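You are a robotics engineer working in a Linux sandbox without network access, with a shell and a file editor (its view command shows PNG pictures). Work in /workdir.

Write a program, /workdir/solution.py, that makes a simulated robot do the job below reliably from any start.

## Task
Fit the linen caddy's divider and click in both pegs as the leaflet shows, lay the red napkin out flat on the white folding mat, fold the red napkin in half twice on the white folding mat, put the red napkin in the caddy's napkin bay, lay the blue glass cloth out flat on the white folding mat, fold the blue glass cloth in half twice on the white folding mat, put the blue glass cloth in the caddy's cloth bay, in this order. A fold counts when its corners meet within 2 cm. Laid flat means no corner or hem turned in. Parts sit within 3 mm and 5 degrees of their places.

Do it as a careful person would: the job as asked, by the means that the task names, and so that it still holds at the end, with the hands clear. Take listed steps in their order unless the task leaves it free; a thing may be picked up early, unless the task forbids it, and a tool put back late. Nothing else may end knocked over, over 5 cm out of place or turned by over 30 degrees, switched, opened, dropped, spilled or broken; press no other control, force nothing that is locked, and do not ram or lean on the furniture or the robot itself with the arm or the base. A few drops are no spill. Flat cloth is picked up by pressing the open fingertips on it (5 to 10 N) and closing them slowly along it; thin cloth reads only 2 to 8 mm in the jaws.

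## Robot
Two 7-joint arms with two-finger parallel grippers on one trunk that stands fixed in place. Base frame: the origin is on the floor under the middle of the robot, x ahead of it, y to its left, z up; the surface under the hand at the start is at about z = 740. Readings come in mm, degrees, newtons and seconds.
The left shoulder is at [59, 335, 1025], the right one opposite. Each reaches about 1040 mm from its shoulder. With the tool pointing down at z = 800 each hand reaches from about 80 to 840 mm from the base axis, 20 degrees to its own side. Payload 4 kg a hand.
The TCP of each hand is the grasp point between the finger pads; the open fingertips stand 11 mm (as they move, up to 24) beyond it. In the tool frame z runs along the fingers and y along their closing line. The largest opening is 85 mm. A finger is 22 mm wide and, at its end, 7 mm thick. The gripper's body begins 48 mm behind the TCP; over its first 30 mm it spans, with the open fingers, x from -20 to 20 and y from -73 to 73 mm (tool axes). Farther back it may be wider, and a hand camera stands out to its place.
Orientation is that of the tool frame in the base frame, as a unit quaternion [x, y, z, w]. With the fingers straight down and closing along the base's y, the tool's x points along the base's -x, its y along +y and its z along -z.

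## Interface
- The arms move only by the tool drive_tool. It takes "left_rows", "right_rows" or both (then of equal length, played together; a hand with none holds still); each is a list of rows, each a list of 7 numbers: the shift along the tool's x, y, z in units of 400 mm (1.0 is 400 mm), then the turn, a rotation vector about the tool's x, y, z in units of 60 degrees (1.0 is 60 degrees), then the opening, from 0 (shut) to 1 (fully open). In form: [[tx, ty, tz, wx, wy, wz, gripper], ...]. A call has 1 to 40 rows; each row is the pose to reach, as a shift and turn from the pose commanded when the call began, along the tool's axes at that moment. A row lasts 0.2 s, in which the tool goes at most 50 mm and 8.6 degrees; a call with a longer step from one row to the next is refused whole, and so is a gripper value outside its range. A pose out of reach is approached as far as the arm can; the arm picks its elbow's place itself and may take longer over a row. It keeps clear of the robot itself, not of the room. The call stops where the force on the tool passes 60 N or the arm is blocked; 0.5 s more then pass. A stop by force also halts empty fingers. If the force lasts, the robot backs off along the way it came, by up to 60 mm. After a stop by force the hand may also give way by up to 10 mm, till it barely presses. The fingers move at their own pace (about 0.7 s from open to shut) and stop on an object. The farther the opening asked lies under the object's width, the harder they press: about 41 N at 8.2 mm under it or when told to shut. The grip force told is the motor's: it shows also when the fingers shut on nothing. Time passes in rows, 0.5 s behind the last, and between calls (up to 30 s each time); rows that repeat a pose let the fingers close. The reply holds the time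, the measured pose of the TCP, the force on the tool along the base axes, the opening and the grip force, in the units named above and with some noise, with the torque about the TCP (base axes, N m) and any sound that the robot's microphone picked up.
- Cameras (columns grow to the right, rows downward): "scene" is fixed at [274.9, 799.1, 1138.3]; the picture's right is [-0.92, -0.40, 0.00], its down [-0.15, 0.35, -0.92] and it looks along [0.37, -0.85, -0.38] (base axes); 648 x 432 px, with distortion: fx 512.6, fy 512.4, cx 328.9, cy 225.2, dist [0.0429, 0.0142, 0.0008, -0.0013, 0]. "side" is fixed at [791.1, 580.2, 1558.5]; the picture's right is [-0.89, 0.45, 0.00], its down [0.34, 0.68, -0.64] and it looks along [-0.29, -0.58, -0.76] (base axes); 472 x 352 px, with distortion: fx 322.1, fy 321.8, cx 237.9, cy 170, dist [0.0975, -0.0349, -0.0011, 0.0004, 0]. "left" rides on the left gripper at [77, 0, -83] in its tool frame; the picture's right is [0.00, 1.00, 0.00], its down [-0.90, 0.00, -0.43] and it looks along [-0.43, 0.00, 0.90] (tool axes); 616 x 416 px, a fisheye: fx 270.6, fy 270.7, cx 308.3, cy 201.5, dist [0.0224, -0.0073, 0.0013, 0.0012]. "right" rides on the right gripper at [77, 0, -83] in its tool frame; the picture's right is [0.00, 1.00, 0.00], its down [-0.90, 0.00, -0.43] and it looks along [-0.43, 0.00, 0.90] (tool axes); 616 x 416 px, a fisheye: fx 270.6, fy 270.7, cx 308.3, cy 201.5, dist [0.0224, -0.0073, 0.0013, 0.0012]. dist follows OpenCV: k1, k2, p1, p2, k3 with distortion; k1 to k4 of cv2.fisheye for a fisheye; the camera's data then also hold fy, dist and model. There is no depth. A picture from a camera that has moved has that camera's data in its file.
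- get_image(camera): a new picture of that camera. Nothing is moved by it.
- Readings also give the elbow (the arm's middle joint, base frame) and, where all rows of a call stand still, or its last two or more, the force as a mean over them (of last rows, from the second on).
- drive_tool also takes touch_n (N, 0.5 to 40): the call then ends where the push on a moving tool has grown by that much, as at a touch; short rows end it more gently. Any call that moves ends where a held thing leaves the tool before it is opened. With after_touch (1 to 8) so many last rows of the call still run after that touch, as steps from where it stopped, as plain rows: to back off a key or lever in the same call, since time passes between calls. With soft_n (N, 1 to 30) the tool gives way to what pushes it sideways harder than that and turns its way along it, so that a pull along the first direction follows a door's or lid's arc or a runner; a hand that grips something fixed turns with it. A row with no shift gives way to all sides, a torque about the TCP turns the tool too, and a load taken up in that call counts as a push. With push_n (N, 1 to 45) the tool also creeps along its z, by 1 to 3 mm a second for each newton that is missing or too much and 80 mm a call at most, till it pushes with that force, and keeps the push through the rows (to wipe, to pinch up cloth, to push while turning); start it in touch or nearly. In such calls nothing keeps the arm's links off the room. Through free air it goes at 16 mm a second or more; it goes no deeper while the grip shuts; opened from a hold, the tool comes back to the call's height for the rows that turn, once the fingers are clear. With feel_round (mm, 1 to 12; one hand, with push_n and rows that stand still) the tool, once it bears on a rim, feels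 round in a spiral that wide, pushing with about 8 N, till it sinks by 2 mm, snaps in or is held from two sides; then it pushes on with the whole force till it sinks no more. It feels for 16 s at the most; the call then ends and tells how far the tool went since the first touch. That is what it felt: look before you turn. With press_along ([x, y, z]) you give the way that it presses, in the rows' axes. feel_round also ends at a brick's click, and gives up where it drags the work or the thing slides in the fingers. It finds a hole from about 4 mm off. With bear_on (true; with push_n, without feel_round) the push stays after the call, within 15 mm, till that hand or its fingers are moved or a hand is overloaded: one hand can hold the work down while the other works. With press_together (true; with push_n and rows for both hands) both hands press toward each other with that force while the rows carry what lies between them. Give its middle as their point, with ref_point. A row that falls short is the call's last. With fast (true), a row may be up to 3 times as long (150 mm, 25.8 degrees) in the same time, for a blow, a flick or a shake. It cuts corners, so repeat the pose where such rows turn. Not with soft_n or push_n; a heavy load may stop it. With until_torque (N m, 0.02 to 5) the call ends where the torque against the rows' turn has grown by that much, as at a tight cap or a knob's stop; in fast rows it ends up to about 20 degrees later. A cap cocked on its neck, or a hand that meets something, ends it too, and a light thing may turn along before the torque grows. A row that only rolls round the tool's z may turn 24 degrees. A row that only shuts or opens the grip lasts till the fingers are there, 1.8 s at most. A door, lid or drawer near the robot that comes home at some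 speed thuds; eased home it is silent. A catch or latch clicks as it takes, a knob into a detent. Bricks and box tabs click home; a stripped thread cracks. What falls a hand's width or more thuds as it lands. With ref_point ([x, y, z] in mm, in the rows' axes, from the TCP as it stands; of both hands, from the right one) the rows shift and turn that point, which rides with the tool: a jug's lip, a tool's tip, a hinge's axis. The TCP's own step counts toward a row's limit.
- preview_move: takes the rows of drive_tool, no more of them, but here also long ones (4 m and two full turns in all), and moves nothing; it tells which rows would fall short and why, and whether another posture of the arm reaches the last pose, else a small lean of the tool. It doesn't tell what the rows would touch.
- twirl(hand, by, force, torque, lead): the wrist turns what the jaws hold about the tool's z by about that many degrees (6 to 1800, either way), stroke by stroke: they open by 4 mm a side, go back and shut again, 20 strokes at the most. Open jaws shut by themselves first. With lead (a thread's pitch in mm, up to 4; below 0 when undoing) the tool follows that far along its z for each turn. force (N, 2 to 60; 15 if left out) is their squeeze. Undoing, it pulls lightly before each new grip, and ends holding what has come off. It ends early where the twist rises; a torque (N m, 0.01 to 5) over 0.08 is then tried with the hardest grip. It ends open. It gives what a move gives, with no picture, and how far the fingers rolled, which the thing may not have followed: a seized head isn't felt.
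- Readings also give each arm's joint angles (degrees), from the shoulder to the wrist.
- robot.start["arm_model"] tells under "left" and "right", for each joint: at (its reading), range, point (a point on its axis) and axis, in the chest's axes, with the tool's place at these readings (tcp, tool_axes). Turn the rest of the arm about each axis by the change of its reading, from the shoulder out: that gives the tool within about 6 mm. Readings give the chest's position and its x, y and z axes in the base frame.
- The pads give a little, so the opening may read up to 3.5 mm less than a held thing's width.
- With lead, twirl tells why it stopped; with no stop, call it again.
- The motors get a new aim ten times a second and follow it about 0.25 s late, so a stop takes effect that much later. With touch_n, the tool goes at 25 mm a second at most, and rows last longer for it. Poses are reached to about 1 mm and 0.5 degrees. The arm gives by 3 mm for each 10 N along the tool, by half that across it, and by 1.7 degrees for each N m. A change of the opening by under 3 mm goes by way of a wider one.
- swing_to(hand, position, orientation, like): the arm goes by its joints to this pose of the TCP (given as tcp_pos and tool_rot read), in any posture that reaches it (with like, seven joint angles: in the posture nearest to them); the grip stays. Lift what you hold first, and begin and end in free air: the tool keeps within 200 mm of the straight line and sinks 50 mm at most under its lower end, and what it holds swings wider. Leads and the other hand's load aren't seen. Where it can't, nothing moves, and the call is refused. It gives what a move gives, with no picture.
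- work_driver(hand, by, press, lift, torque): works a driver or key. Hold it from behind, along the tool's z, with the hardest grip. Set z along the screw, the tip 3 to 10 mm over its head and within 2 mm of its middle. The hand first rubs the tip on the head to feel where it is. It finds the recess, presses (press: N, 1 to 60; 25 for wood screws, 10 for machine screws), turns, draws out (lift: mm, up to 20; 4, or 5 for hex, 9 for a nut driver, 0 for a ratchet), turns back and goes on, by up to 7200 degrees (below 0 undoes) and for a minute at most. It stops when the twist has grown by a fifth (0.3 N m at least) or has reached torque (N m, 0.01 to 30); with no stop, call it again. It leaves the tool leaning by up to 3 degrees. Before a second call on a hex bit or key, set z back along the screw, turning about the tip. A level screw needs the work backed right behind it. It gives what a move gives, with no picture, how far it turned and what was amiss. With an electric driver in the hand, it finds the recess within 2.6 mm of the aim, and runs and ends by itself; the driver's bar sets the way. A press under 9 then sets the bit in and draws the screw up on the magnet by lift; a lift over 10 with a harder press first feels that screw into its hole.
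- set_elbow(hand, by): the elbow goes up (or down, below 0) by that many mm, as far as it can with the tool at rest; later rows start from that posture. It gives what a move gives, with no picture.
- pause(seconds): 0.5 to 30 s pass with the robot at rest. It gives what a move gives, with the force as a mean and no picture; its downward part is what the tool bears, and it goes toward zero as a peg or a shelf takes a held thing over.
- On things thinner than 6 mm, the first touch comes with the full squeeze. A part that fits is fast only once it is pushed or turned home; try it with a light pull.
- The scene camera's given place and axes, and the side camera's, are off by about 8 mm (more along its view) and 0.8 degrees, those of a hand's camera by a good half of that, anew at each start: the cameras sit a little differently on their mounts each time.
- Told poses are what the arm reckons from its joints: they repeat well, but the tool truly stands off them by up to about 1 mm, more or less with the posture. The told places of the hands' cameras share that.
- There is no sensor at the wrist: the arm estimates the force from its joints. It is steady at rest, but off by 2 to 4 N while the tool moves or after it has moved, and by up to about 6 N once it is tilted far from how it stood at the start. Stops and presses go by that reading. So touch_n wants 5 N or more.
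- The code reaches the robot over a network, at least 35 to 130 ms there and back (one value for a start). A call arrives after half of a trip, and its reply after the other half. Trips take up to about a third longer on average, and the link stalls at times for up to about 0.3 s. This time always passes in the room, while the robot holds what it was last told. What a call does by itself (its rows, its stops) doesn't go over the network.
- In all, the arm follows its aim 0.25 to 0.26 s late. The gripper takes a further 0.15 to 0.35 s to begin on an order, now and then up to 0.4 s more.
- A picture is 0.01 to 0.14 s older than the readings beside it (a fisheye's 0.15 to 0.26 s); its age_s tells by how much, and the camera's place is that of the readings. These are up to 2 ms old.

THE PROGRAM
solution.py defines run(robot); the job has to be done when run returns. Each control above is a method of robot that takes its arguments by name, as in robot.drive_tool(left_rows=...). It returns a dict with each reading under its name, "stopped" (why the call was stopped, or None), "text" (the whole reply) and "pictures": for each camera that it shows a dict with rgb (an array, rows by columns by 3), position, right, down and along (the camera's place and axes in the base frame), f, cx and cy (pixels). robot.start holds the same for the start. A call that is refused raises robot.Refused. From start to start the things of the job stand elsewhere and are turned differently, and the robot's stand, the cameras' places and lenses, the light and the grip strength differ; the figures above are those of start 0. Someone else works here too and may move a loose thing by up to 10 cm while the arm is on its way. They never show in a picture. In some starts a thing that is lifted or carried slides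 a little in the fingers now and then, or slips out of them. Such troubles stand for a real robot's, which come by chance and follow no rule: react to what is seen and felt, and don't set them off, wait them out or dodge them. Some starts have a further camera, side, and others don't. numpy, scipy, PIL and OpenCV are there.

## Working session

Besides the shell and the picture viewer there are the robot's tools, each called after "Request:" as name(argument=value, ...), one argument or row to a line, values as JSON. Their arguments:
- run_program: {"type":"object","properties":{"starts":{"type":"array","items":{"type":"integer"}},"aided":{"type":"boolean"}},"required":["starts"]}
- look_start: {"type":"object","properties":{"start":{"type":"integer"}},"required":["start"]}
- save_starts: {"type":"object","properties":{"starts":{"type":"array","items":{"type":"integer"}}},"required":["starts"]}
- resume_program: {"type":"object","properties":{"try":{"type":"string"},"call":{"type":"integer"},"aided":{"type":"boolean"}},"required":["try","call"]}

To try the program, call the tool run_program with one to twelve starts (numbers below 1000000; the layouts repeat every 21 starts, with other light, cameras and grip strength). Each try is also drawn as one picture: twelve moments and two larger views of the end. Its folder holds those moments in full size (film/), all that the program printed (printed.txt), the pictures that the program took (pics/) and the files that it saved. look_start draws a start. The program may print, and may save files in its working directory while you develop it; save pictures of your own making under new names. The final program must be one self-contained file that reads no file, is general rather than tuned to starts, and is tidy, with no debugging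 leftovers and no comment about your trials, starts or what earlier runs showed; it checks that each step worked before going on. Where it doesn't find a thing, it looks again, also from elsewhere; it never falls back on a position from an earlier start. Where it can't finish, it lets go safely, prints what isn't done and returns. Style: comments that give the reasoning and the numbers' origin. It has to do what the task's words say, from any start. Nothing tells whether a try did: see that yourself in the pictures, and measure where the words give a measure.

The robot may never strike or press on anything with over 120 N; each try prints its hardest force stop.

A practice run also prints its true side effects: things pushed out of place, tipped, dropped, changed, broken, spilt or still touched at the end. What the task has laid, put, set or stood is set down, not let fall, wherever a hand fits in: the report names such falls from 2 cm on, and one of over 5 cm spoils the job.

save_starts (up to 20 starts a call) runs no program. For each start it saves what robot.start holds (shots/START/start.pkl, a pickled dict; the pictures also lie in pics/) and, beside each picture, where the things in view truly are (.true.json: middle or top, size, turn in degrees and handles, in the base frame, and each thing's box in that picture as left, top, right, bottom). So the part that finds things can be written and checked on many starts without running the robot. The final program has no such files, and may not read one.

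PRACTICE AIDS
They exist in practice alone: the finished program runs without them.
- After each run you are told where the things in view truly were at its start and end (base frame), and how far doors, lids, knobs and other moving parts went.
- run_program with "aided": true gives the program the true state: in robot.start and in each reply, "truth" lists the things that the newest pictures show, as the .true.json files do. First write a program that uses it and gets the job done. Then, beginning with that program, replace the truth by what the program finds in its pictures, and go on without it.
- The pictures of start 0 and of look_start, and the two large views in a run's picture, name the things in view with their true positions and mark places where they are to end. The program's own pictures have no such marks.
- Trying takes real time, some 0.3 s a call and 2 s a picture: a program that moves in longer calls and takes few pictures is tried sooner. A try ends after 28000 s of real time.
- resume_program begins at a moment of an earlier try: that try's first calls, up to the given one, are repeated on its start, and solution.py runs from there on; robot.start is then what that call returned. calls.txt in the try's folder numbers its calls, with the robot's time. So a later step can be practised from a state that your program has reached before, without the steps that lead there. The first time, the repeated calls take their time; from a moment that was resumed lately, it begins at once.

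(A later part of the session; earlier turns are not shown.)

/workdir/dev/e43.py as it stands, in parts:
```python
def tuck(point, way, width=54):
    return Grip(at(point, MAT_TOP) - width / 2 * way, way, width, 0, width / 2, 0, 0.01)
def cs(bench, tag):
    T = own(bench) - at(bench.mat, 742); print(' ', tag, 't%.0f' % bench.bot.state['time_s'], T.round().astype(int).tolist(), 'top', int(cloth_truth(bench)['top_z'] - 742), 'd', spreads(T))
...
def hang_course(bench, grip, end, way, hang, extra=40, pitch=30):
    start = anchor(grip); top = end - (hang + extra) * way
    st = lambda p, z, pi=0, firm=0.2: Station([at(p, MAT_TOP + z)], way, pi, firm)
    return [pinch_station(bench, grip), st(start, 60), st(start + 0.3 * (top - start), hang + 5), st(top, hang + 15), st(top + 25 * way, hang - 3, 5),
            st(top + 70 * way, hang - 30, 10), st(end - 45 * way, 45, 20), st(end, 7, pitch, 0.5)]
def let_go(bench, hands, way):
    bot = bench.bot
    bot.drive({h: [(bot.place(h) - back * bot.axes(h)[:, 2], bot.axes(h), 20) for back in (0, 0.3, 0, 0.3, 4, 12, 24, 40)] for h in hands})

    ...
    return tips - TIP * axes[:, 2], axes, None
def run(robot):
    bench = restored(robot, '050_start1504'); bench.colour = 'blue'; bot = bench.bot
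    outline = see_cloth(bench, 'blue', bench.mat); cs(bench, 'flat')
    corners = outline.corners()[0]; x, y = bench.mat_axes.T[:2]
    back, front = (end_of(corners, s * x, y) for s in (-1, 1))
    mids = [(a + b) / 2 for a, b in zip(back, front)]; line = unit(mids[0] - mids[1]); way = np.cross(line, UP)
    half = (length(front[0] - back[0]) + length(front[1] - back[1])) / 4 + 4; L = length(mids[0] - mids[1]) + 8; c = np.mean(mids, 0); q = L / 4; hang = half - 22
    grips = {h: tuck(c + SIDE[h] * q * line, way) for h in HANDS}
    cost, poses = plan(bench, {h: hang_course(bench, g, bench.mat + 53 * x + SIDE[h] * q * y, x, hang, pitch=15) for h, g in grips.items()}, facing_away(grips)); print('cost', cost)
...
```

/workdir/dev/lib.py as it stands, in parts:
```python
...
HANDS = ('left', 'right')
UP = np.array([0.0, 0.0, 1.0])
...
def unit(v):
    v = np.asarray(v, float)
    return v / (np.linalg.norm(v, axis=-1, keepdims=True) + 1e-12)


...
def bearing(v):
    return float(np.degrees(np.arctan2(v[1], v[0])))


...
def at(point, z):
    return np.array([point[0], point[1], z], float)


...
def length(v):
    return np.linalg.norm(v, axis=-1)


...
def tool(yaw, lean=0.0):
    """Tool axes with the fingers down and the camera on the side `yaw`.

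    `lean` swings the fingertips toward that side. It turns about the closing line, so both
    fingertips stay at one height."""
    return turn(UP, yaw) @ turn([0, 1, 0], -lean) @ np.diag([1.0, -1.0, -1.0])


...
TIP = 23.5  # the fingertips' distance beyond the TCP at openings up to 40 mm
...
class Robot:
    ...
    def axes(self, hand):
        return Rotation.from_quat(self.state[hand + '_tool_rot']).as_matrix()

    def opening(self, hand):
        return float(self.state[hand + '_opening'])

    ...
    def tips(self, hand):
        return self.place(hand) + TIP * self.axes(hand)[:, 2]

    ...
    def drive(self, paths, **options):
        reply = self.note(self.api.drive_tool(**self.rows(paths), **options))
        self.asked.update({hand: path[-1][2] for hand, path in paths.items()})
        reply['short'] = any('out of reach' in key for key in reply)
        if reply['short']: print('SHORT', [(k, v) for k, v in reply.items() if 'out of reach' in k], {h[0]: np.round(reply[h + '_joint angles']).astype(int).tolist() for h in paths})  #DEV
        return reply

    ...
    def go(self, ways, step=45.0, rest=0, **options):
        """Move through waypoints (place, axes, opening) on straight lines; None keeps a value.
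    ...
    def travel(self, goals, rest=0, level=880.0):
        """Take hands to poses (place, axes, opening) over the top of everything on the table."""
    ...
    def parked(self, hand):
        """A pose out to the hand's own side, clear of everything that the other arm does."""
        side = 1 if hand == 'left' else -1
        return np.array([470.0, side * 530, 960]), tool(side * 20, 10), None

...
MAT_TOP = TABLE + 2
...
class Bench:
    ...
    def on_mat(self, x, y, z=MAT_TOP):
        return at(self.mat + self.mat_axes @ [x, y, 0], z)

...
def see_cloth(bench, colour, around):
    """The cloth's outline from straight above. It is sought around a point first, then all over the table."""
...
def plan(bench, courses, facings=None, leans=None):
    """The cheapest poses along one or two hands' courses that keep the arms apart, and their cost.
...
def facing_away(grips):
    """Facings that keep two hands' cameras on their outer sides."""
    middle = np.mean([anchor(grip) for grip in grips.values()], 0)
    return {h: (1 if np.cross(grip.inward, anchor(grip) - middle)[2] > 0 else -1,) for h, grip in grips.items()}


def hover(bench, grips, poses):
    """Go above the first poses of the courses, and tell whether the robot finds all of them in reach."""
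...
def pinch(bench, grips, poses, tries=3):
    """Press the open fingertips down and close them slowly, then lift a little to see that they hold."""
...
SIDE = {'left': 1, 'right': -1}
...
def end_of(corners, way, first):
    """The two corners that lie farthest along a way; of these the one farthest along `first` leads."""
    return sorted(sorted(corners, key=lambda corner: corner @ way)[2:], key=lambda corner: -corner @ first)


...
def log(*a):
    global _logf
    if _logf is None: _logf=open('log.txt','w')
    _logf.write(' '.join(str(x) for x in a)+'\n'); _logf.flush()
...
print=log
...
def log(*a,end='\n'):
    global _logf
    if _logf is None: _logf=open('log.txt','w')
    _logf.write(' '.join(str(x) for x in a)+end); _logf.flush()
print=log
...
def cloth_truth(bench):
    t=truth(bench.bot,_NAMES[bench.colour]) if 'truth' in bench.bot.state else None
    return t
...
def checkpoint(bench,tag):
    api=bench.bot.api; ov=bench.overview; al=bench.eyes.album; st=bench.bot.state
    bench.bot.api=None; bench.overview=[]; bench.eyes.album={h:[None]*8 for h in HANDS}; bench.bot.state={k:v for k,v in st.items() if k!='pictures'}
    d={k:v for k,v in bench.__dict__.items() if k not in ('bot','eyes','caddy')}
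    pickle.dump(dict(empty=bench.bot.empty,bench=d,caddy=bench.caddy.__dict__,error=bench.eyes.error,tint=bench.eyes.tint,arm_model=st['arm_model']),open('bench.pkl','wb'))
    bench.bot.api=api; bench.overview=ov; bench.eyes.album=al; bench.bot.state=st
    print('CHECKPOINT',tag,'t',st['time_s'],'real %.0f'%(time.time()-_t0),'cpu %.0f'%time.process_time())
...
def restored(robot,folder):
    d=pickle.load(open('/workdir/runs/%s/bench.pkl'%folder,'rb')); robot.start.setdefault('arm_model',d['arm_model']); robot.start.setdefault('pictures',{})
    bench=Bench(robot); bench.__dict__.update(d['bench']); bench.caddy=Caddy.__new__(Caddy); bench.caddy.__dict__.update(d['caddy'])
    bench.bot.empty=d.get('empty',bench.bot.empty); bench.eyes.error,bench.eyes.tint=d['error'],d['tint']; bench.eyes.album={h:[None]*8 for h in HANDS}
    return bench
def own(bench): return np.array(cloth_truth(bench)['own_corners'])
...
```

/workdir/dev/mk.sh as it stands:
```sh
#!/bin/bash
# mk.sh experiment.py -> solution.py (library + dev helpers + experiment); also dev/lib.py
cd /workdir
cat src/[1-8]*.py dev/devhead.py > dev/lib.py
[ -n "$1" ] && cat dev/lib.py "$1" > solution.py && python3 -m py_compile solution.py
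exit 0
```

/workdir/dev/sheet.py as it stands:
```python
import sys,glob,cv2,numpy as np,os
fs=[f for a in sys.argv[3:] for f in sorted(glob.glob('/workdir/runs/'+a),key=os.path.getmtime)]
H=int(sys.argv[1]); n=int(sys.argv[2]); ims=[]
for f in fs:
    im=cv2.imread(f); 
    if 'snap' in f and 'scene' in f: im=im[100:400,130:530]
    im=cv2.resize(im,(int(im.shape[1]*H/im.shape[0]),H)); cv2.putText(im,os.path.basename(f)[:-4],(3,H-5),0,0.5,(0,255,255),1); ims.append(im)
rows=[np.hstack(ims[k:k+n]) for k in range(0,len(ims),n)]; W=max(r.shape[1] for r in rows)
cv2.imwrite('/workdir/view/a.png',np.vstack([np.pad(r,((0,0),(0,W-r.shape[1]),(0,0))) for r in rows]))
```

Request:
resume_program(
  try="050_start1504",
  call=72,
  aided=true,
)

```text
start 1504: the program crashed; ended at 228 s after 32 calls; force stops 0; side effects: glass cloth is still touched; picture: runs/053_start1504/film.png
truly, at the start (base frame, mm): caddy divider middle [687.0, -114.0, 779.0], turned -94.0 degrees; red marker peg middle [701.0, -278.0, 754.0], turned -161.0 degrees; blue marker peg middle [741.0, -220.0, 754.0], turned 173.0 degrees; red napkin middle [398.0, -428.0, 759.0], its own corners [[420.0, -440.0, 741.0], [323.0, -348.0, 741.0], [317.0, -392.0, 741.0], [392.0, -476.0, 741.0]], 25% lying open; white folding mat top [448.0, -135.0, 742.0], turned 90.0 degrees; caddy's napkin bay top [389.0, 153.0, 744.0], turned 90.0 degrees; blue glass cloth middle [541.0, -562.0, 762.0], its own corners [[471.0, -561.0, 743.0], [511.0, -624.0, 741.0], [593.0, -614.0, 741.0], [527.0, -540.0, 741.0]], 23% lying open; caddy's cloth bay top [585.0, 153.0, 744.0], turned 90.0 degrees; linen caddy middle [487.0, 166.0, 760.0], turned 0.0 degrees; parts holder middle [670.0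, -112.0, 754.0], turned -94.0 degrees
truly, at the end (base frame, mm): caddy divider middle [687.0, -114.0, 779.0], turned -94.0 degrees; red marker peg middle [701.0, -278.0, 754.0], turned -161.0 degrees; blue marker peg middle [741.0, -220.0, 754.0], turned 173.0 degrees; red napkin middle [398.0, -428.0, 759.0], its own corners [[420.0, -440.0, 741.0], [322.0, -348.0, 741.0], [317.0, -392.0, 741.0], [392.0, -476.0, 741.0]], 26% lying open; white folding mat top [448.0, -135.0, 742.0], turned 90.0 degrees; caddy's napkin bay top [389.0, 153.0, 744.0], turned 90.0 degrees; blue glass cloth middle [476.0, -141.0, 756.0], its own corners [[554.0, -182.0, 746.0], [528.0, -188.0, 748.0], [549.0, -181.0, 745.0], [538.0, -187.0, 743.0]], 18% lying open; caddy's cloth bay top [585.0, 153.0, 744.0], turned 90.0 degrees; parts holder middle [670.0, -112.0, 754.0], turned -94.0 degrees; linen caddy middle [487.0, 166.0, 760.0], turned 0.0 degrees; leaflet middle [885.0, -145.0, 873.0], turned -89.0 degrees; test strip case middle [514.0, 445.0, 748.0], turned 5.0 degrees; descaler carton middle [389.0, 440.0, 749.0], turned -4.0 degrees
truly, parts that move: brown mailer right inner wall turns from 90 (shut) to 0 (open) degrees: 0 at the start, 0 to 0 on the way, 0 at the end; brown mailer right wall top turns from 90 (shut) to 0 (open) degrees: 0 at the start, 0 to 0 on the way, 0 at the end; brown mailer right outer wall turns from 90 (shut) to 0 (open) degrees: -0 at the start, -0 to -0 on the way, -0 at the end; brown mailer right back ear turns from 90 (shut) to 0 (open) degrees: 0 at the start, 0 to 0 on the way, 0 at the end; brown mailer right lid wing turns from 90 (shut) to 0 (open) degrees: 0 at the start, 0 to 0 on the way, 0 at the end; brown mailer right front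 ear turns from 90 (shut) to 0 (open) degrees: -0 at the start, -0 to -0 on the way, -0 at the end
Traceback (most recent call last):
  File "solution.py", line 2117, in run
    bot.go({'right': [held(front + 6 * UP - g / 2 * y, x, y, 0), held(front + 2 * UP, x, y, 25)]}, step=15, rest=1); cs(bench, 'over'); snap(bench, 'over')
    ~~~~~~^^^^^^^^^^^^^^^^^^^^^^^^^^^^^^^^^^^^^^^^^^^^^^^^^^^^^^^^^^^^^^^^^^^^^^^^^^^^^^^^^^^^^^^^^^^^^^^^^^^^^^^^^
  File "solution.py", line 393, in go
    raise Unreached('a pose is out of reach')
<run_path>.Unreached: a pose is out of reach
```

```bash
cd /workdir; cat runs/053_start1504/log.txt | cut -c1-250; python3 dev/sheet.py 340 5 '053*/look*.jpg' '053*/snap*scene.png' '053*/snap*U_left.png'
```

```text
LOOK 1 blue area 1.02 box [280.1 318.5] whole True
  TRUTH  t=179 [[-128, -165, 2], [147, -152, 1], [145, 159, 2], [-132, 145, 1]] open 0.99 top 7 d [276, 312, 278, 311, 425, 408]
  flat t179 [[-128, -166, 2], [148, -153, 1], [146, 159, 2], [-132, 145, 1]] top 7 d [276, 312, 278, 311, 425, 408]
cost 9.511482320159068
   q hover {'l': [43, 42, 10, 95, -20, 40, -111], 'r': [29, 36, 28, 114, -28, 37, -72]}
 MOVE fold [0] [('c3', -114, 22, 'z1'), ('c0', -112, -36, 'z2')]
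  pinched [('l', 'W54', 'lean-8', 2.5), ('r', 'W54', 'lean0', 3.7)]  l:c3[27, -114, -10] r:c1[28, -113, -15]
  pinched t200 [[-105, -165, 1], [125, -155, 1], [124, 157, 3], [-105, 147, 1]] top 37 d [230, 312, 229, 312, 395, 379]
  hanging t203 [[-107, -160, 14], [-105, -150, 14], [-92, 155, 18], [-129, 148, 21]] top 154 d [10, 305, 37, 308, 315, 299]
  down t206 [[-64, -162, 3], [-62, -151, 2], [-59, 159, 1], [-63, 150, 1]] top 32 d [11, 310, 9, 312, 321, 301]
  hanging t209 [[30, -199, 25], [36, -190, 27], [48, 120, 31], [28, 110, 30]] top 167 d [11, 310, 22, 309, 319, 300]
True
  half U t212 [[89, -201, 30], [79, -196, 31], [100, -7, 39], [79, 25, 34]] top 168 d [11, 190, 38, 226, 194, 221]
  U t215 [[96, -144, 30], [76, -152, 30], [98, -146, 36], [94, -123, 31]] top 164 d [21, 23, 23, 21, 6, 34]
   q  {'l': [36, 52, -20, 64, -8, 45, -41], 'r': [-14, 31, 3, 101, -35, 62, 38]}
  down t219 [[103, -59, 5], [80, -56, 5], [101, -46, 2], [90, -53, 1]] top 49 d [23, 23, 13, 14, 13, 11]
  one free t224 [[103, -58, 4], [80, -55, 5], [101, -46, 2], [90, -52, 1]] top 49 d [23, 23, 12, 14, 12, 11]
SHORT [('right hand out of reach, approached as far as the arm can', 'row 7 (row 7: the arm would meet the other arm; short by 2.0 mm and 3.0 degrees)')] {'r': [59, 55, 39, 84, -20, 58, -20]}
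   elbow right 31 dt 1.7 [48, 51, 17, 84, -1, 56, -35]
SHORT [('right hand out of reach, approached as far as the arm can', 'row 1 (row 1: the arm would meet the other arm; short by 3.0 mm and 5.0 degrees)')] {'r': [48, 51, 17, 84, -1, 56, -35]}
```

View /workdir/view/a.png

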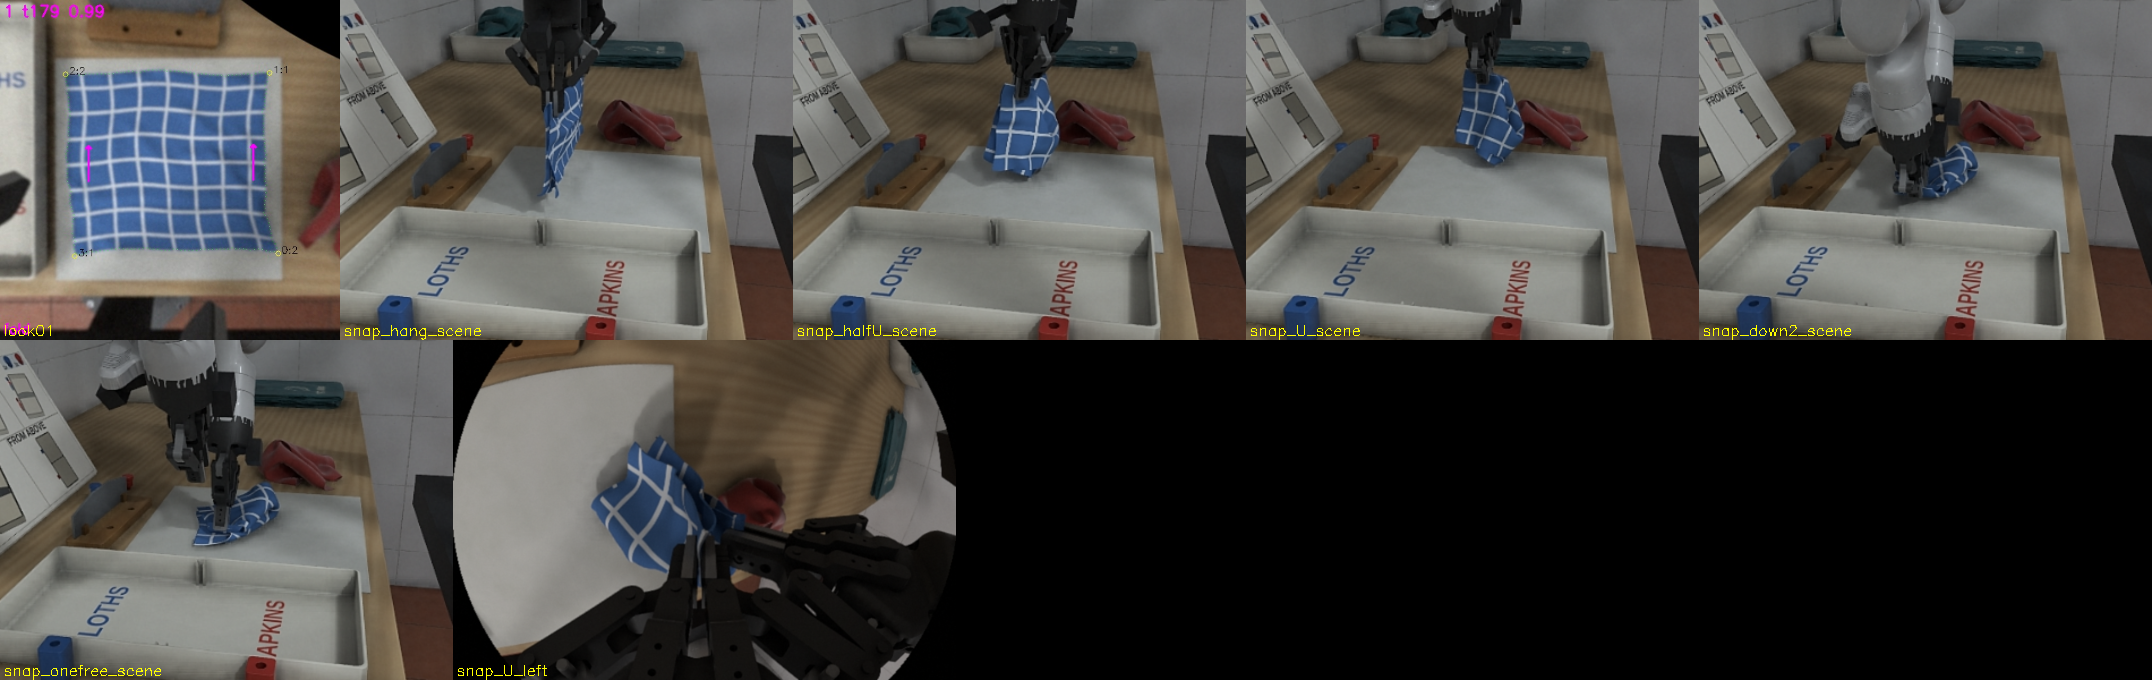

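```bash
cd /workdir; python3 - <<'E'
s=open('dev/e43.py').read(); head=s[:s.index('def run(robot)')]
open('dev/e45.py','w').write(head+'''
def try_tuck(bench, h, point, way, W, F, lean=0, slow=1, camera=None):
    bot = bench.bot; axes = tool(bearing(camera), lean); T0 = own(bench)
    place = at(point, MAT_TOP + 4 + 11 * abs(axes[2, 0])) - TIP * axes[:, 2]
    bot.go({h: [(at(bot.place(h), 810), None, W), (at(place, 810), axes, W), (place, axes, W)]}, step=30, rest=1)
    shares = np.r_[0, 0, 0, 0, np.linspace(0, 1, int(slow * (3 + W / 5))), 1]; p = bot.place(h)
    r = bot.drive({h: [(p + 0.3 * (k % 2) * way, axes, W * (1 - s)) for k, s in enumerate(shares)]}, push_n=F); z = bot.tips(h)[2] - 742; o = bot.opening(h); p = bot.place(h)
    bot.drive({h: [(p + rise * UP, axes, 0) for rise in (4, 8, 14, 20, 20)]})
    print('TUCK W', W, 'F', F, 'lean', lean, 'slow', slow, 'z %.1f' % z, 'o', o, bot.opening(h), 'moved', ((own(bench) - T0) @ way).round().astype(int).tolist(), 'top', int(cloth_truth(bench)['top_z'] - 742), r['stopped'] or '')
    bot.go({h: [(place, None, None)]}, step=10); p = bot.place(h)
    bot.drive({h: [(p + 0.3 * (k % 2) * way, axes, (W + 4) * s) for k, s in enumerate(shares)]}, push_n=F)
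    bot.go({h: [(bot.place(h) + 30 * UP, None, None)]}); cs(bench, 'undone')
def run(robot):
    bench = restored(robot, '050_start1504'); bench.colour = 'blue'; bot = bench.bot
    outline = see_cloth(bench, 'blue', bench.mat); cs(bench, 'flat')
    corners = outline.corners()[0]; x, y = bench.mat_axes.T[:2]
    back, front = (end_of(corners, s * x, y) for s in (-1, 1))
    mids = [(a + b) / 2 for a, b in zip(back, front)]; line = unit(mids[0] - mids[1]); way = np.cross(line, UP)
    half = (length(front[0] - back[0]) + length(front[1] - back[1])) / 4 + 4; L = length(mids[0] - mids[1]) + 8; c = np.mean(mids, 0); q = L / 2 - 30; hang = half - 22
    grips = {h: tuck(c + SIDE[h] * q * line, way) for h in HANDS}
    cost, poses = plan(bench, {h: hang_course(bench, g, bench.mat + 53 * x + SIDE[h] * q * y, x, hang, pitch=30) for h, g in grips.items()}, facing_away(grips)); print('cost', cost)
    hover(bench, grips, poses)
    pinch(bench, grips, poses)
    bot.go({h: poses[h][1:4] for h in HANDS}, step=30, rest=3)
    bot.go({h: poses[h][4:] for h in HANDS}, step=22, rest=1); let_go(bench, HANDS, x); cs(bench, 'once')
    outline = see_cloth(bench, 'blue', bench.mat); checkpoint(bench, 'once')
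    bot.travel({'left': (bench.on_mat(0, 0, 850), tool(0), 54), 'right': bot.parked('right')})
    for inside, W, F, lean, slow in ((14, 54, 40, 0, 1), (14, 54, 25, 0, 1), (14, 54, 5, 0, 2), (4, 54, 20, 0, 1), (6, 54, 20, -8, 1), (14, 40, 30, 0, 2), (60, 54, 40, 0, 1), (14, 80, 30, 0, 1)):
        T = own(bench); m = T.mean(0); print('inside', inside)
        try: try_tuck(bench, 'left', m + inside * x, y, W, F, lean, slow, x)
        except Setback as e: print('SETBACK', e)
    see_cloth(bench, 'blue', bench.mat)
''')
E
dev/mk.sh dev/e45.py
```

```text
(no output)
```

Request:
resume_program(
  try="050_start1504",
  call=72,
  aided=true,
)

```text
start 1504: the program ran to its end; ended at 501 s after 77 calls; force stops 0; side effects: none; picture: runs/054_start1504/film.png
truly, at the start (base frame, mm): caddy divider middle [687.0, -114.0, 779.0], turned -94.0 degrees; red marker peg middle [701.0, -278.0, 754.0], turned -161.0 degrees; blue marker peg middle [741.0, -220.0, 754.0], turned 173.0 degrees; red napkin middle [398.0, -428.0, 759.0], its own corners [[420.0, -440.0, 741.0], [323.0, -348.0, 741.0], [317.0, -392.0, 741.0], [392.0, -476.0, 741.0]], 25% lying open; white folding mat top [448.0, -135.0, 742.0], turned 90.0 degrees; caddy's napkin bay top [389.0, 153.0, 744.0], turned 90.0 degrees; blue glass cloth middle [541.0, -562.0, 762.0], its own corners [[471.0, -561.0, 743.0], [511.0, -624.0, 741.0], [593.0, -614.0, 741.0], [527.0, -540.0, 741.0]], 23% lying open; caddy's cloth bay top [585.0, 153.0, 744.0], turned 90.0 degrees; linen caddy middle [487.0, 166.0, 760.0], turned 0.0 degrees; parts holder middle [670.0, -112.0, 754.0], turned -94.0 degrees
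truly, at the end (base frame, mm): caddy divider middle [687.0, -114.0, 779.0], turned -94.0 degrees; red marker peg middle [701.0, -278.0, 754.0], turned -161.0 degrees; blue marker peg middle [741.0, -220.0, 754.0], turned 173.0 degrees; red napkin middle [398.0, -428.0, 759.0], its own corners [[420.0, -440.0, 741.0], [322.0, -348.0, 741.0], [317.0, -392.0, 741.0], [392.0, -476.0, 741.0]], 26% lying open; white folding mat top [448.0, -135.0, 742.0], turned 90.0 degrees; caddy's napkin bay top [389.0, 153.0, 744.0], turned 90.0 degrees; blue glass cloth middle [430.0, -134.0, 751.0], its own corners [[324.0, -155.0, 743.0], [387.0, -286.0, 747.0], [378.0, 12.0, 743.0], [342.0, -133.0, 746.0]], 40% lying open; caddy's cloth bay top [585.0, 153.0, 744.0], turned 90.0 degrees; brown mailer right inner wall middle [412.0, 552.0, 741.0], turned to 0.0 degrees (shut 90.0, open 0.0); test strip case middle [514.0, 445.0, 748.0], turned 5.0 degrees; brown mailer right wall top middle [412.0, 589.0, 741.0], turned to 0.0 degrees (shut 90.0, open 0.0); descaler carton middle [389.0, 440.0, 749.0], turned -4.0 degrees; brown mailer right outer wall middle [412.0, 627.0, 741.0], turned to -0.0 degrees (shut 90.0, open 0.0); brown mailer right back ear middle [499.0, 641.0, 741.0], turned to 0.0 degrees (shut 90.0, open 0.0); brown mailer right lid wing middle [587.0, 648.0, 741.0], turned to 0.0 degrees (shut 90.0, open 0.0); brown mailer right front ear middle [325.0, 641.0, 741.0], turned to -0.0 degrees (shut 90.0, open 0.0)
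truly, parts that move: brown mailer right inner wall turns from 90 (shut) to 0 (open) degrees: 0 at the start, 0 to 0 on the way, 0 at the end; brown mailer right wall top turns from 90 (shut) to 0 (open) degrees: 0 at the start, 0 to 0 on the way, 0 at the end; brown mailer right outer wall turns from 90 (shut) to 0 (open) degrees: -0 at the start, -0 to -0 on the way, -0 at the end; brown mailer right back ear turns from 90 (shut) to 0 (open) degrees: 0 at the start, 0 to 0 on the way, 0 at the end; brown mailer right lid wing turns from 90 (shut) to 0 (open) degrees: 0 at the start, 0 to 0 on the way, 0 at the end; brown mailer right front ear turns from 90 (shut) to 0 (open) degrees: -0 at the start, -0 to -0 on the way, -0 at the end
```

```bash
cd /workdir; cat runs/054_start1504/log.txt | cut -c1-250; python3 dev/sheet.py 400 5 '054*/look*.jpg'
```

```text
LOOK 1 blue area 1.02 box [280.1 318.5] whole True
  TRUTH  t=179 [[-128, -165, 2], [147, -152, 1], [145, 159, 2], [-132, 145, 1]] open 0.99 top 7 d [276, 312, 278, 311, 425, 408]
  flat t179 [[-128, -166, 2], [148, -153, 1], [146, 159, 2], [-132, 145, 1]] top 7 d [276, 312, 278, 311, 425, 408]
cost 9.742794113621851
   q hover {'l': [42, 42, 10, 96, -20, 40, -111], 'r': [29, 36, 29, 114, -28, 37, -72]}
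  pinched [('l', 'W54', 'lean-8', 1.9), ('r', 'W54', 'lean0', 2.8)]  l:c2[37, 114, -8] r:c1[28, -112, -16]
  once t211 [[-63, -165, 2], [-62, -151, 1], [-57, 161, 1], [-75, 147, 1]] top 19 d [14, 312, 22, 312, 326, 298]
LOOK 2 blue area 0.51 box [145.1 322.8] whole True
  TRUTH  t=216 [[-63, -164, 2], [-62, -150, 1], [-57, 161, 1], [-75, 147, 1]] open 0.5 top 19 d [14, 312, 22, 312, 326, 298]
CHECKPOINT once t 216.2 real 70 cpu 1
inside 14
TUCK W 54 F 40 lean 0 slow 1 z 2.7 o 3.1 2.8 moved [28, 0, 0, -51] top 22 
  undone t265 [[-98, -124, 1], [-62, -151, 3], [-57, 161, 1], [-97, 100, 1]] top 23 d [45, 312, 72, 224, 287, 253]
inside 14
  (left the tool, going on)
TUCK W 54 F 25 lean 0 slow 1 z 2.7 o 4.3 3.7 moved [27, 0, 0, -23] top 31 
  undone t292 [[-111, -98, 2], [-62, -151, 5], [-57, 161, 1], [-102, 76, 1]] top 35 d [72, 312, 96, 174, 264, 230]
inside 14
  (left the tool, going on)
TUCK W 54 F 5 lean 0 slow 2 z 3.4 o 6.8 1.9 moved [25, 0, 0, -22] top 70 stopped in row 28 (left hand): the held thing left the tool; the commanded pose is now the measured one
  undone t319 [[-117, -72, 1], [-62, -151, 5], [-57, 161, 1], [-101, 80, 1]] top 33 d [96, 312, 92, 152, 240, 234]
inside 4
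TUCK W 54 F 20 lean 0 slow 1 z 1.5 o 2.5 1.9 moved [-6, 0, -14, -7] top 44 
  (left the tool, going on)
  undone t340 [[-122, -77, 1], [-62, -151, 5], [-70, 147, 1], [-104, 74, 1]] top 39 d [95, 298, 80, 152, 229, 228]
inside 6
TUCK W 54 F 20 lean -8 slow 1 z 2.7 o 2.8 1.6 moved [13, 0, 0, 0] top 42 
  undone t369 [[-128, -67, 2], [-62, -151, 5], [-70, 147, 1], [-104, 74, 1]] top 43 d [106, 298, 80, 143, 221, 228]
inside 14
TUCK W 40 F 30 lean 0 slow 2 z 2.8 o 4.0 2.5 moved [9, 0, 0, -22] top 64 stopped in row 23 (left hand): the held thing left the tool; the commanded pose is now the measured one
  undone t404 [[-129, -62, 3], [-62, -151, 5], [-70, 147, 1], [-106, 63, 1]] top 36 d [111, 298, 91, 127, 217, 218]
inside 60
  (left the tool, going on)
TUCK W 54 F 40 lean 0 slow 1 z 2.3 o 4.0 4.0 moved [22, 0, 0, -22] top 36 
  (left the tool, going on)
  undone t444 [[-129, -39, 1], [-61, -151, 5], [-70, 147, 1], [-109, 40, 1]] top 36 d [131, 298, 113, 81, 195, 196]
inside 14
TUCK W 80 F 30 lean 0 slow 1 z 2.2 o 4.0 3.7 moved [34, 0, 0, -33] top 39 
  undone t493 [[-125, -20, 7], [-61, -151, 5], [-70, 147, 1], [-106, 0, 4]] top 37 d [145, 298, 151, 27, 175, 157]
  (left the tool, going on)
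LOOK 3 blue area 0.41 box [302.7 173.7] whole True
  TRUTH  t=501 [[-124, -19, 1], [-61, -150, 5], [-70, 147, 1], [-106, 2, 4]] open 0.4 top 37 d [145, 298, 149, 28, 175, 159]
```

```bash
cd /workdir; cat > dev/shear.py <<'E'
import sys,glob,re,numpy as np
for a in sys.argv[1:]:
  for f in sorted(glob.glob('/workdir/runs/%s*/log.txt'%a)):
    L=open(f).read().split('CHECKPOINT flat')
    if len(L)<2: continue
    m=re.findall(r'TRUTH  t=(\d+) (\[\[.*?\]\]) open (\S+) top (\d+) d (\[.*?\])',L[0])[-1]; T=np.array(eval(m[1])); d=eval(m[4])
    key={('NF'[int(p[0]>0)]+'RL'[int(p[1]>0)]):p for p in T}
    try: dd=np.linalg.norm(key['NR']-key['FL'])-np.linalg.norm(key['NL']-key['FR'])
    except: dd=np.nan
    print(f.split('/')[-2],m[0],d,'own',d[4]-d[5],'NRFL-NLFR %.0f'%dd,'z',T[:,2].tolist(),'top',m[3])
E
python3 dev/shear.py 048 049 050; grep -hE '^(TWICE|STOWED)|^(red|blue) ' runs/049_*/log.txt | cut -c1-200
```

```text
048_start1000 350 [266, 300, 272, 306, 410, 400] own 10 NRFL-NLFR 10 z [1, 7, 10, 1] top 10
048_start827 181 [262, 293, 276, 308, 409, 397] own 12 NRFL-NLFR -12 z [2, 9, 2, 1] top 9
048_start879 151 [274, 304, 275, 301, 410, 407] own 3 NRFL-NLFR 3 z [1, 1, 14, 2] top 14
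048_start902 186 [288, 284, 291, 296, 414, 405] own 9 NRFL-NLFR 9 z [1, 1, 7, 1] top 11
048_start951 262 [275, 304, 275, 292, 405, 406] own -1 NRFL-NLFR -1 z [1, 2, 5, 17] top 17
049_start1010 276 [300, 301, 289, 292, 432, 403] own 29 NRFL-NLFR 29 z [2, 1, 3, 1] top 6
049_start1032 190 [253, 295, 278, 310, 418, 386] own 32 NRFL-NLFR 31 z [1, 1, 6, 12] top 12
049_start1084 189 [271, 310, 279, 310, 417, 411] own 6 NRFL-NLFR -6 z [9, 4, 1, 8] top 9
049_start1112 174 [293, 294, 299, 297, 428, 408] own 20 NRFL-NLFR 20 z [1, 11, 2, 1] top 11
049_start1131 186 [264, 298, 275, 306, 409, 400] own 9 NRFL-NLFR -9 z [10, 1, 2, 1] top 10
049_start1137 208 [297, 293, 299, 299, 425, 414] own 11 NRFL-NLFR -11 z [1, 12, 5, 4] top 12
049_start1163 315 [280, 312, 276, 307, 422, 410] own 12 NRFL-NLFR 12 z [10, 3, 1, 12] top 12
049_start1189 184 [287, 288, 291, 293, 416, 403] own 13 NRFL-NLFR 12 z [1, 14, 16, 8] top 16
049_start1217 224 [278, 305, 265, 300, 417, 395] own 22 NRFL-NLFR -22 z [1, 6, 4, 18] top 18
049_start1224 210 [298, 282, 280, 287, 424, 385] own 39 NRFL-NLFR 39 z [1, 9, 4, 26] top 26
049_start1252 331 [257, 299, 270, 295, 392, 402] own -10 NRFL-NLFR 10 z [0, -1, 7, 1] top 8
050_start1262 184 [297, 289, 277, 283, 423, 386] own 37 NRFL-NLFR 37 z [1, 12, 8, 12] top 12
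050_start1284 279 [277, 312, 277, 302, 422, 404] own 18 NRFL-NLFR -18 z [1, 1, 4, 15] top 15
050_start1336 293 [278, 307, 267, 312, 414, 409] own 5 NRFL-NLFR 5 z [3, 9, 1, 1] top 13
050_start1364 190 [286, 283, 296, 294, 418, 401] own 17 NRFL-NLFR -16 z [2, 12, 6, 12] top 12
050_start1389 216 [288, 282, 294, 283, 415, 396] own 19 NRFL-NLFR 20 z [1, 16, 11, 1] top 16
050_start1441 184 [297, 297, 280, 279, 426, 387] own 39 NRFL-NLFR -39 z [1, 7, 1, 16] top 16
050_start1469 265 [281, 311, 249, 281, 412, 380] own 32 NRFL-NLFR -32 z [4, 1, 7, 1] top 11
050_start1476 245 [293, 294, 299, 295, 423, 412] own 11 NRFL-NLFR -12 z [3, 13, 9, 1] top 13
050_start1504 177 [276, 312, 278, 311, 425, 408] own 17 NRFL-NLFR 16 z [2, 1, 2, 1] top 7
red {'short': 2, 'drag_x': -30, 'until': 260, 'tipW': 32, 'wider': 9, 'press': 12, 'stow': 'spine', 'spineW': 46, 'iron': 0, 'ironF': 8, 'beyond': True, 'first': (40, 36, 2.2), 'second': [(45, 40, 3.5
TWICE t=350 sides [168, 166, 139, 136] SPREAD xy 54 3d 54 [[-20, -14], [14, 15], [2, 27], [4, -27]] z [1, 10, 11, 7] top 40
TWICE t=368 sides [168, 168, 145, 140] SPREAD xy 60 3d 60 [[-19, -12], [16, 16], [3, 28], [1, -32]] z [1, 10, 8, 7] top 39
STOWED t=402 sides [152, 137, 140, 176] SPREAD xy 66 3d 67 [[-31, -22], [8, 25], [1, 29], [23, -33]] z [4, 14, 6, 21] top 39 in bay [-92. -80.] [73. 86.]
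blue {'short': 2, 'drag_x': 90, 'until': 260, 'tipW': 32, 'wider': 9, 'press': 12, 'stow': 'spine', 'spineW': 46, 'iron': 1.5, 'ironF': 8, 'beyond': True, 'first': (40, 36, 2.2), 'second': [(45, 40, 3
TWICE t=265 sides [142, 165, 143, 136] SPREAD xy 29 3d 36 [[-9, -8], [3, -6], [-4, -2], [9, 16]] z [1, 9, 22, 22] top 33
TWICE t=283 sides [142, 167, 144, 140] SPREAD xy 17 3d 18 [[-6, -4], [5, -2], [-5, -1], [6, 8]] z [1, 6, 13, 8] top 34
STOWED t=317 sides [173, 145, 159, 133] SPREAD xy 36 3d 39 [[-7, 8], [20, -12], [-7, -8], [-6, 12]] z [3, 22, 18, 14] top 44 in bay [-74. -97.] [71. 74.]
red {'short': 2, 'drag_x': -30, 'until': 260, 'tipW': 32, 'wider': 9, 'press': 12, 'stow': 'spine', 'spineW': 46, 'iron': 3, 'ironF': 8, 'beyond': True, 'first': (55, 36, 2.2), 'second': [(45, 40, 3.5
blue {'short': 2, 'drag_x': 90, 'until': 260, 'tipW': 32, 'wider': 9, 'press': 12, 'stow': 'spine', 'spineW': 46, 'iron': 0, 'ironF': 8, 'beyond': True, 'first': (55, 36, 2.2), 'second': [(62, 42, 4)]
TWICE t=266 sides [143, 143, 163, 150] SPREAD xy 24 3d 31 [[3, 2], [14, 5], [-9, -1], [-8, -5]] z [15, 21, 1, 3] top 37
TWICE t=285 sides [160, 152, 150, 127] SPREAD xy 53 3d 54 [[16, 15], [-32, -7], [7, -2], [8, -6]] z [9, 0, 1, 3] top 46
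STOWED t=319 sides [147, 153, 161, 167] SPREAD xy 27 3d 31 [[14, 2], [-2, 15], [-11, -9], [-1, -9]] z [18, 15, 3, 12] top 30 in bay [-71. -79.] [93. 80.]
red {'short': 2, 'drag_x': -30, 'until': 260, 'tipW': 32, 'wider': 9, 'press': 12, 'stow': 'spine', 'spineW': 46, 'iron': 1.5, 'ironF': 8, 'beyond': True, 'first': (40, 36, 2.2), 'second': [(62, 42, 4
TWICE t=247 sides [222, 179, 239, 144] SPREAD xy 197 3d 197 [[-40, -125], [38, -9], [-2, 68], [2, 65]] z [0, 23, 5, 1] top 28
TWICE t=267 sides [226, 180, 242, 144] SPREAD xy 197 3d 197 [[-40, -123], [39, -12], [-1, 70], [2, 66]] z [0, 9, 3, 1] top 28
STOWED t=307 sides [216, 137, 220, 128] SPREAD xy 191 3d 192 [[113, -28], [-56, 61], [-31, -30], [-26, -2]] z [7, 27, -1, 49] top 60 in bay [-135.  -67.] [81. 94.]
blue {'short': 2, 'drag_x': 90, 'until': 260, 'tipW': 32, 'wider': 9, 'press': 12, 'stow': 'spine', 'spineW': 46, 'iron': 3, 'ironF': 8, 'beyond': True, 'first': (40, 36, 2.2), 'second': [(62, 42, 4)]
TWICE t=266 sides [157, 145, 160, 149] SPREAD xy 25 3d 26 [[-7, -3], [7, 11], [-3, 6], [2, -14]] z [9, 11, 3, 15] top 23
TWICE t=279 sides [158, 147, 161, 149] SPREAD xy 24 3d 24 [[-8, -4], [8, 11], [-2, 5], [2, -12]] z [8, 11, 3, 10] top 23
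STOWED t=320 sides [152, 162, 157, 129] SPREAD xy 28 3d 32 [[-4, 8], [18, -1], [-4, 1], [-10, -8]] z [14, 10, 4, 25] top 37 in bay [-76. -79.] [83. 87.]
red {'short': 2, 'drag_x': -30, 'until': 260, 'tipW': 32, 'wider': 9, 'press': 12, 'stow': 'open', 'spineW': 46, 'iron': 0, 'ironF': 8, 'beyond': True, 'first': (55, 36, 2.2), 'second': [(45, 40, 3.5)
TWICE t=293 sides [148, 142, 157, 150] SPREAD xy 23 3d 29 [[4, 7], [3, 4], [-6, 5], [0, -16]] z [11, 2, 4, 23] top 37
TWICE t=306 sides [150, 142, 160, 152] SPREAD xy 19 3d 20 [[5, 6], [5, 1], [-3, 2], [-6, -10]] z [8, 2, 2, 4] top 38
STOWED t=339 sides [167, 196, 180, 180] SPREAD xy 164 3d 165 [[1, 50], [8, 39], [10, -114], [-18, 26]] z [14, 2, 0, 6] top 61 in bay [ -85. -161.] [78. 65.]
blue {'short': 2, 'drag_x': 90, 'until': 260, 'tipW': 32, 'wider': 9, 'press': 12, 'stow': 'open', 'spineW': 46, 'iron': 1.5, 'ironF': 8, 'beyond': True, 'first': (55, 36, 2.2), 'second': [(45, 40, 3.
TWICE t=408 sides [284, 168, 235, 139] SPREAD xy 230 3d 230 [[-162, -43], [46, 26], [54, 6], [62, 10]] z [-1, 18, 10, 7] top 29
TWICE t=425 sides [272, 178, 308, 134] SPREAD xy 228 3d 228 [[-158, -41], [64, 15], [46, 10], [48, 16]] z [-1, 13, 7, 1] top 34
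STOWED t=460 sides [361, 150, 348, 158] SPREAD xy 331 3d 331 [[91, 51], [21, 161], [-19, -61], [-92, -150]] z [-1, 13, 11, 10] top 52 in bay [ -60. -260.] [140.  79.]
red {'short': 2, 'drag_x': -30, 'until': 260, 'tipW': 32, 'wider': 9, 'press': 12, 'stow': 'open', 'spineW': 46, 'iron': 3, 'ironF': 8, 'beyond': True, 'first': (40, 36, 2.2), 'second': [(45, 40, 3.5)
TWICE t=261 sides [147, 151, 148, 153] SPREAD xy 33 3d 37 [[-4, -19], [6, -9], [-3, 13], [1, 14]] z [17, 26, 1, 1] top 35
TWICE t=276 sides [176, 220, 151, 189] SPREAD xy 59 3d 62 [[-19, -1], [-14, 32], [13, -15], [19, -17]] z [12, 20, 1, 0] top 35
STOWED t=313 sides [151, 266, 142, 268] SPREAD xy 237 3d 238 [[-30, 3], [16, 155], [8, -76], [6, -82]] z [4, 21, 1, 4] top 45 in bay [-121. -197.] [60. 74.]
blue {'short': 2, 'drag_x': 90, 'until': 260, 'tipW': 32, 'wider': 9, 'press': 12, 'stow': 'open', 'spineW': 46, 'iron': 0, 'ironF': 8, 'beyond': True, 'first': (40, 36, 2.2), 'second': [(62, 42, 4)],
TWICE t=312 sides [147, 144, 154, 142] SPREAD xy 25 3d 27 [[6, 10], [10, -11], [-6, 8], [-11, -7]] z [3, 2, 12, 15] top 36
TWICE t=326 sides [154, 141, 155, 143] SPREAD xy 28 3d 29 [[6, 6], [10, -14], [-6, 10], [-10, -3]] z [3, 2, 9, 9] top 32
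red {'short': 2, 'drag_x': -30, 'until': 260, 'tipW': 32, 'wider': 9, 'press': 12, 'stow': 'open', 'spineW': 46, 'iron': 1.5, 'ironF': 8, 'beyond': True, 'first': (55, 36, 2.2), 'second': [(62, 42, 4)
TWICE t=310 sides [164, 217, 152, 230] SPREAD xy 207 3d 207 [[-32, -146], [4, 58], [28, 48], [-1, 42]] z [1, 1, 3, 4] top 41
TWICE t=313 sides [150, 214, 151, 211] SPREAD xy 207 3d 207 [[-32, -146], [4, 58], [28, 48], [-1, 42]] z [1, 1, 3, 4] top 41
STOWED t=346 sides [133, 192, 103, 184] SPREAD xy 156 3d 156 [[-62, -74], [21, -4], [36, 10], [5, 68]] z [13, 6, 3, 3] top 59 in bay [-95. -96.] [41. 94.]
blue {'short': 2, 'drag_x': 90, 'until': 260, 'tipW': 32, 'wider': 9, 'press': 12, 'stow': 'open', 'spineW': 46, 'iron': 3, 'ironF': 8, 'beyond': True, 'first': (55, 36, 2.2), 'second': [(62, 42, 4)],
TWICE t=430 sides [143, 165, 146, 138] SPREAD xy 29 3d 34 [[3, -11], [-3, -6], [5, 18], [-5, -1]] z [0, 6, 18, 14] top 43
TWICE t=445 sides [146, 141, 178, 147] SPREAD xy 28 3d 32 [[-6, 2], [4, -12], [10, 15], [-7, -4]] z [-1, -1, 16, 13] top 23
```

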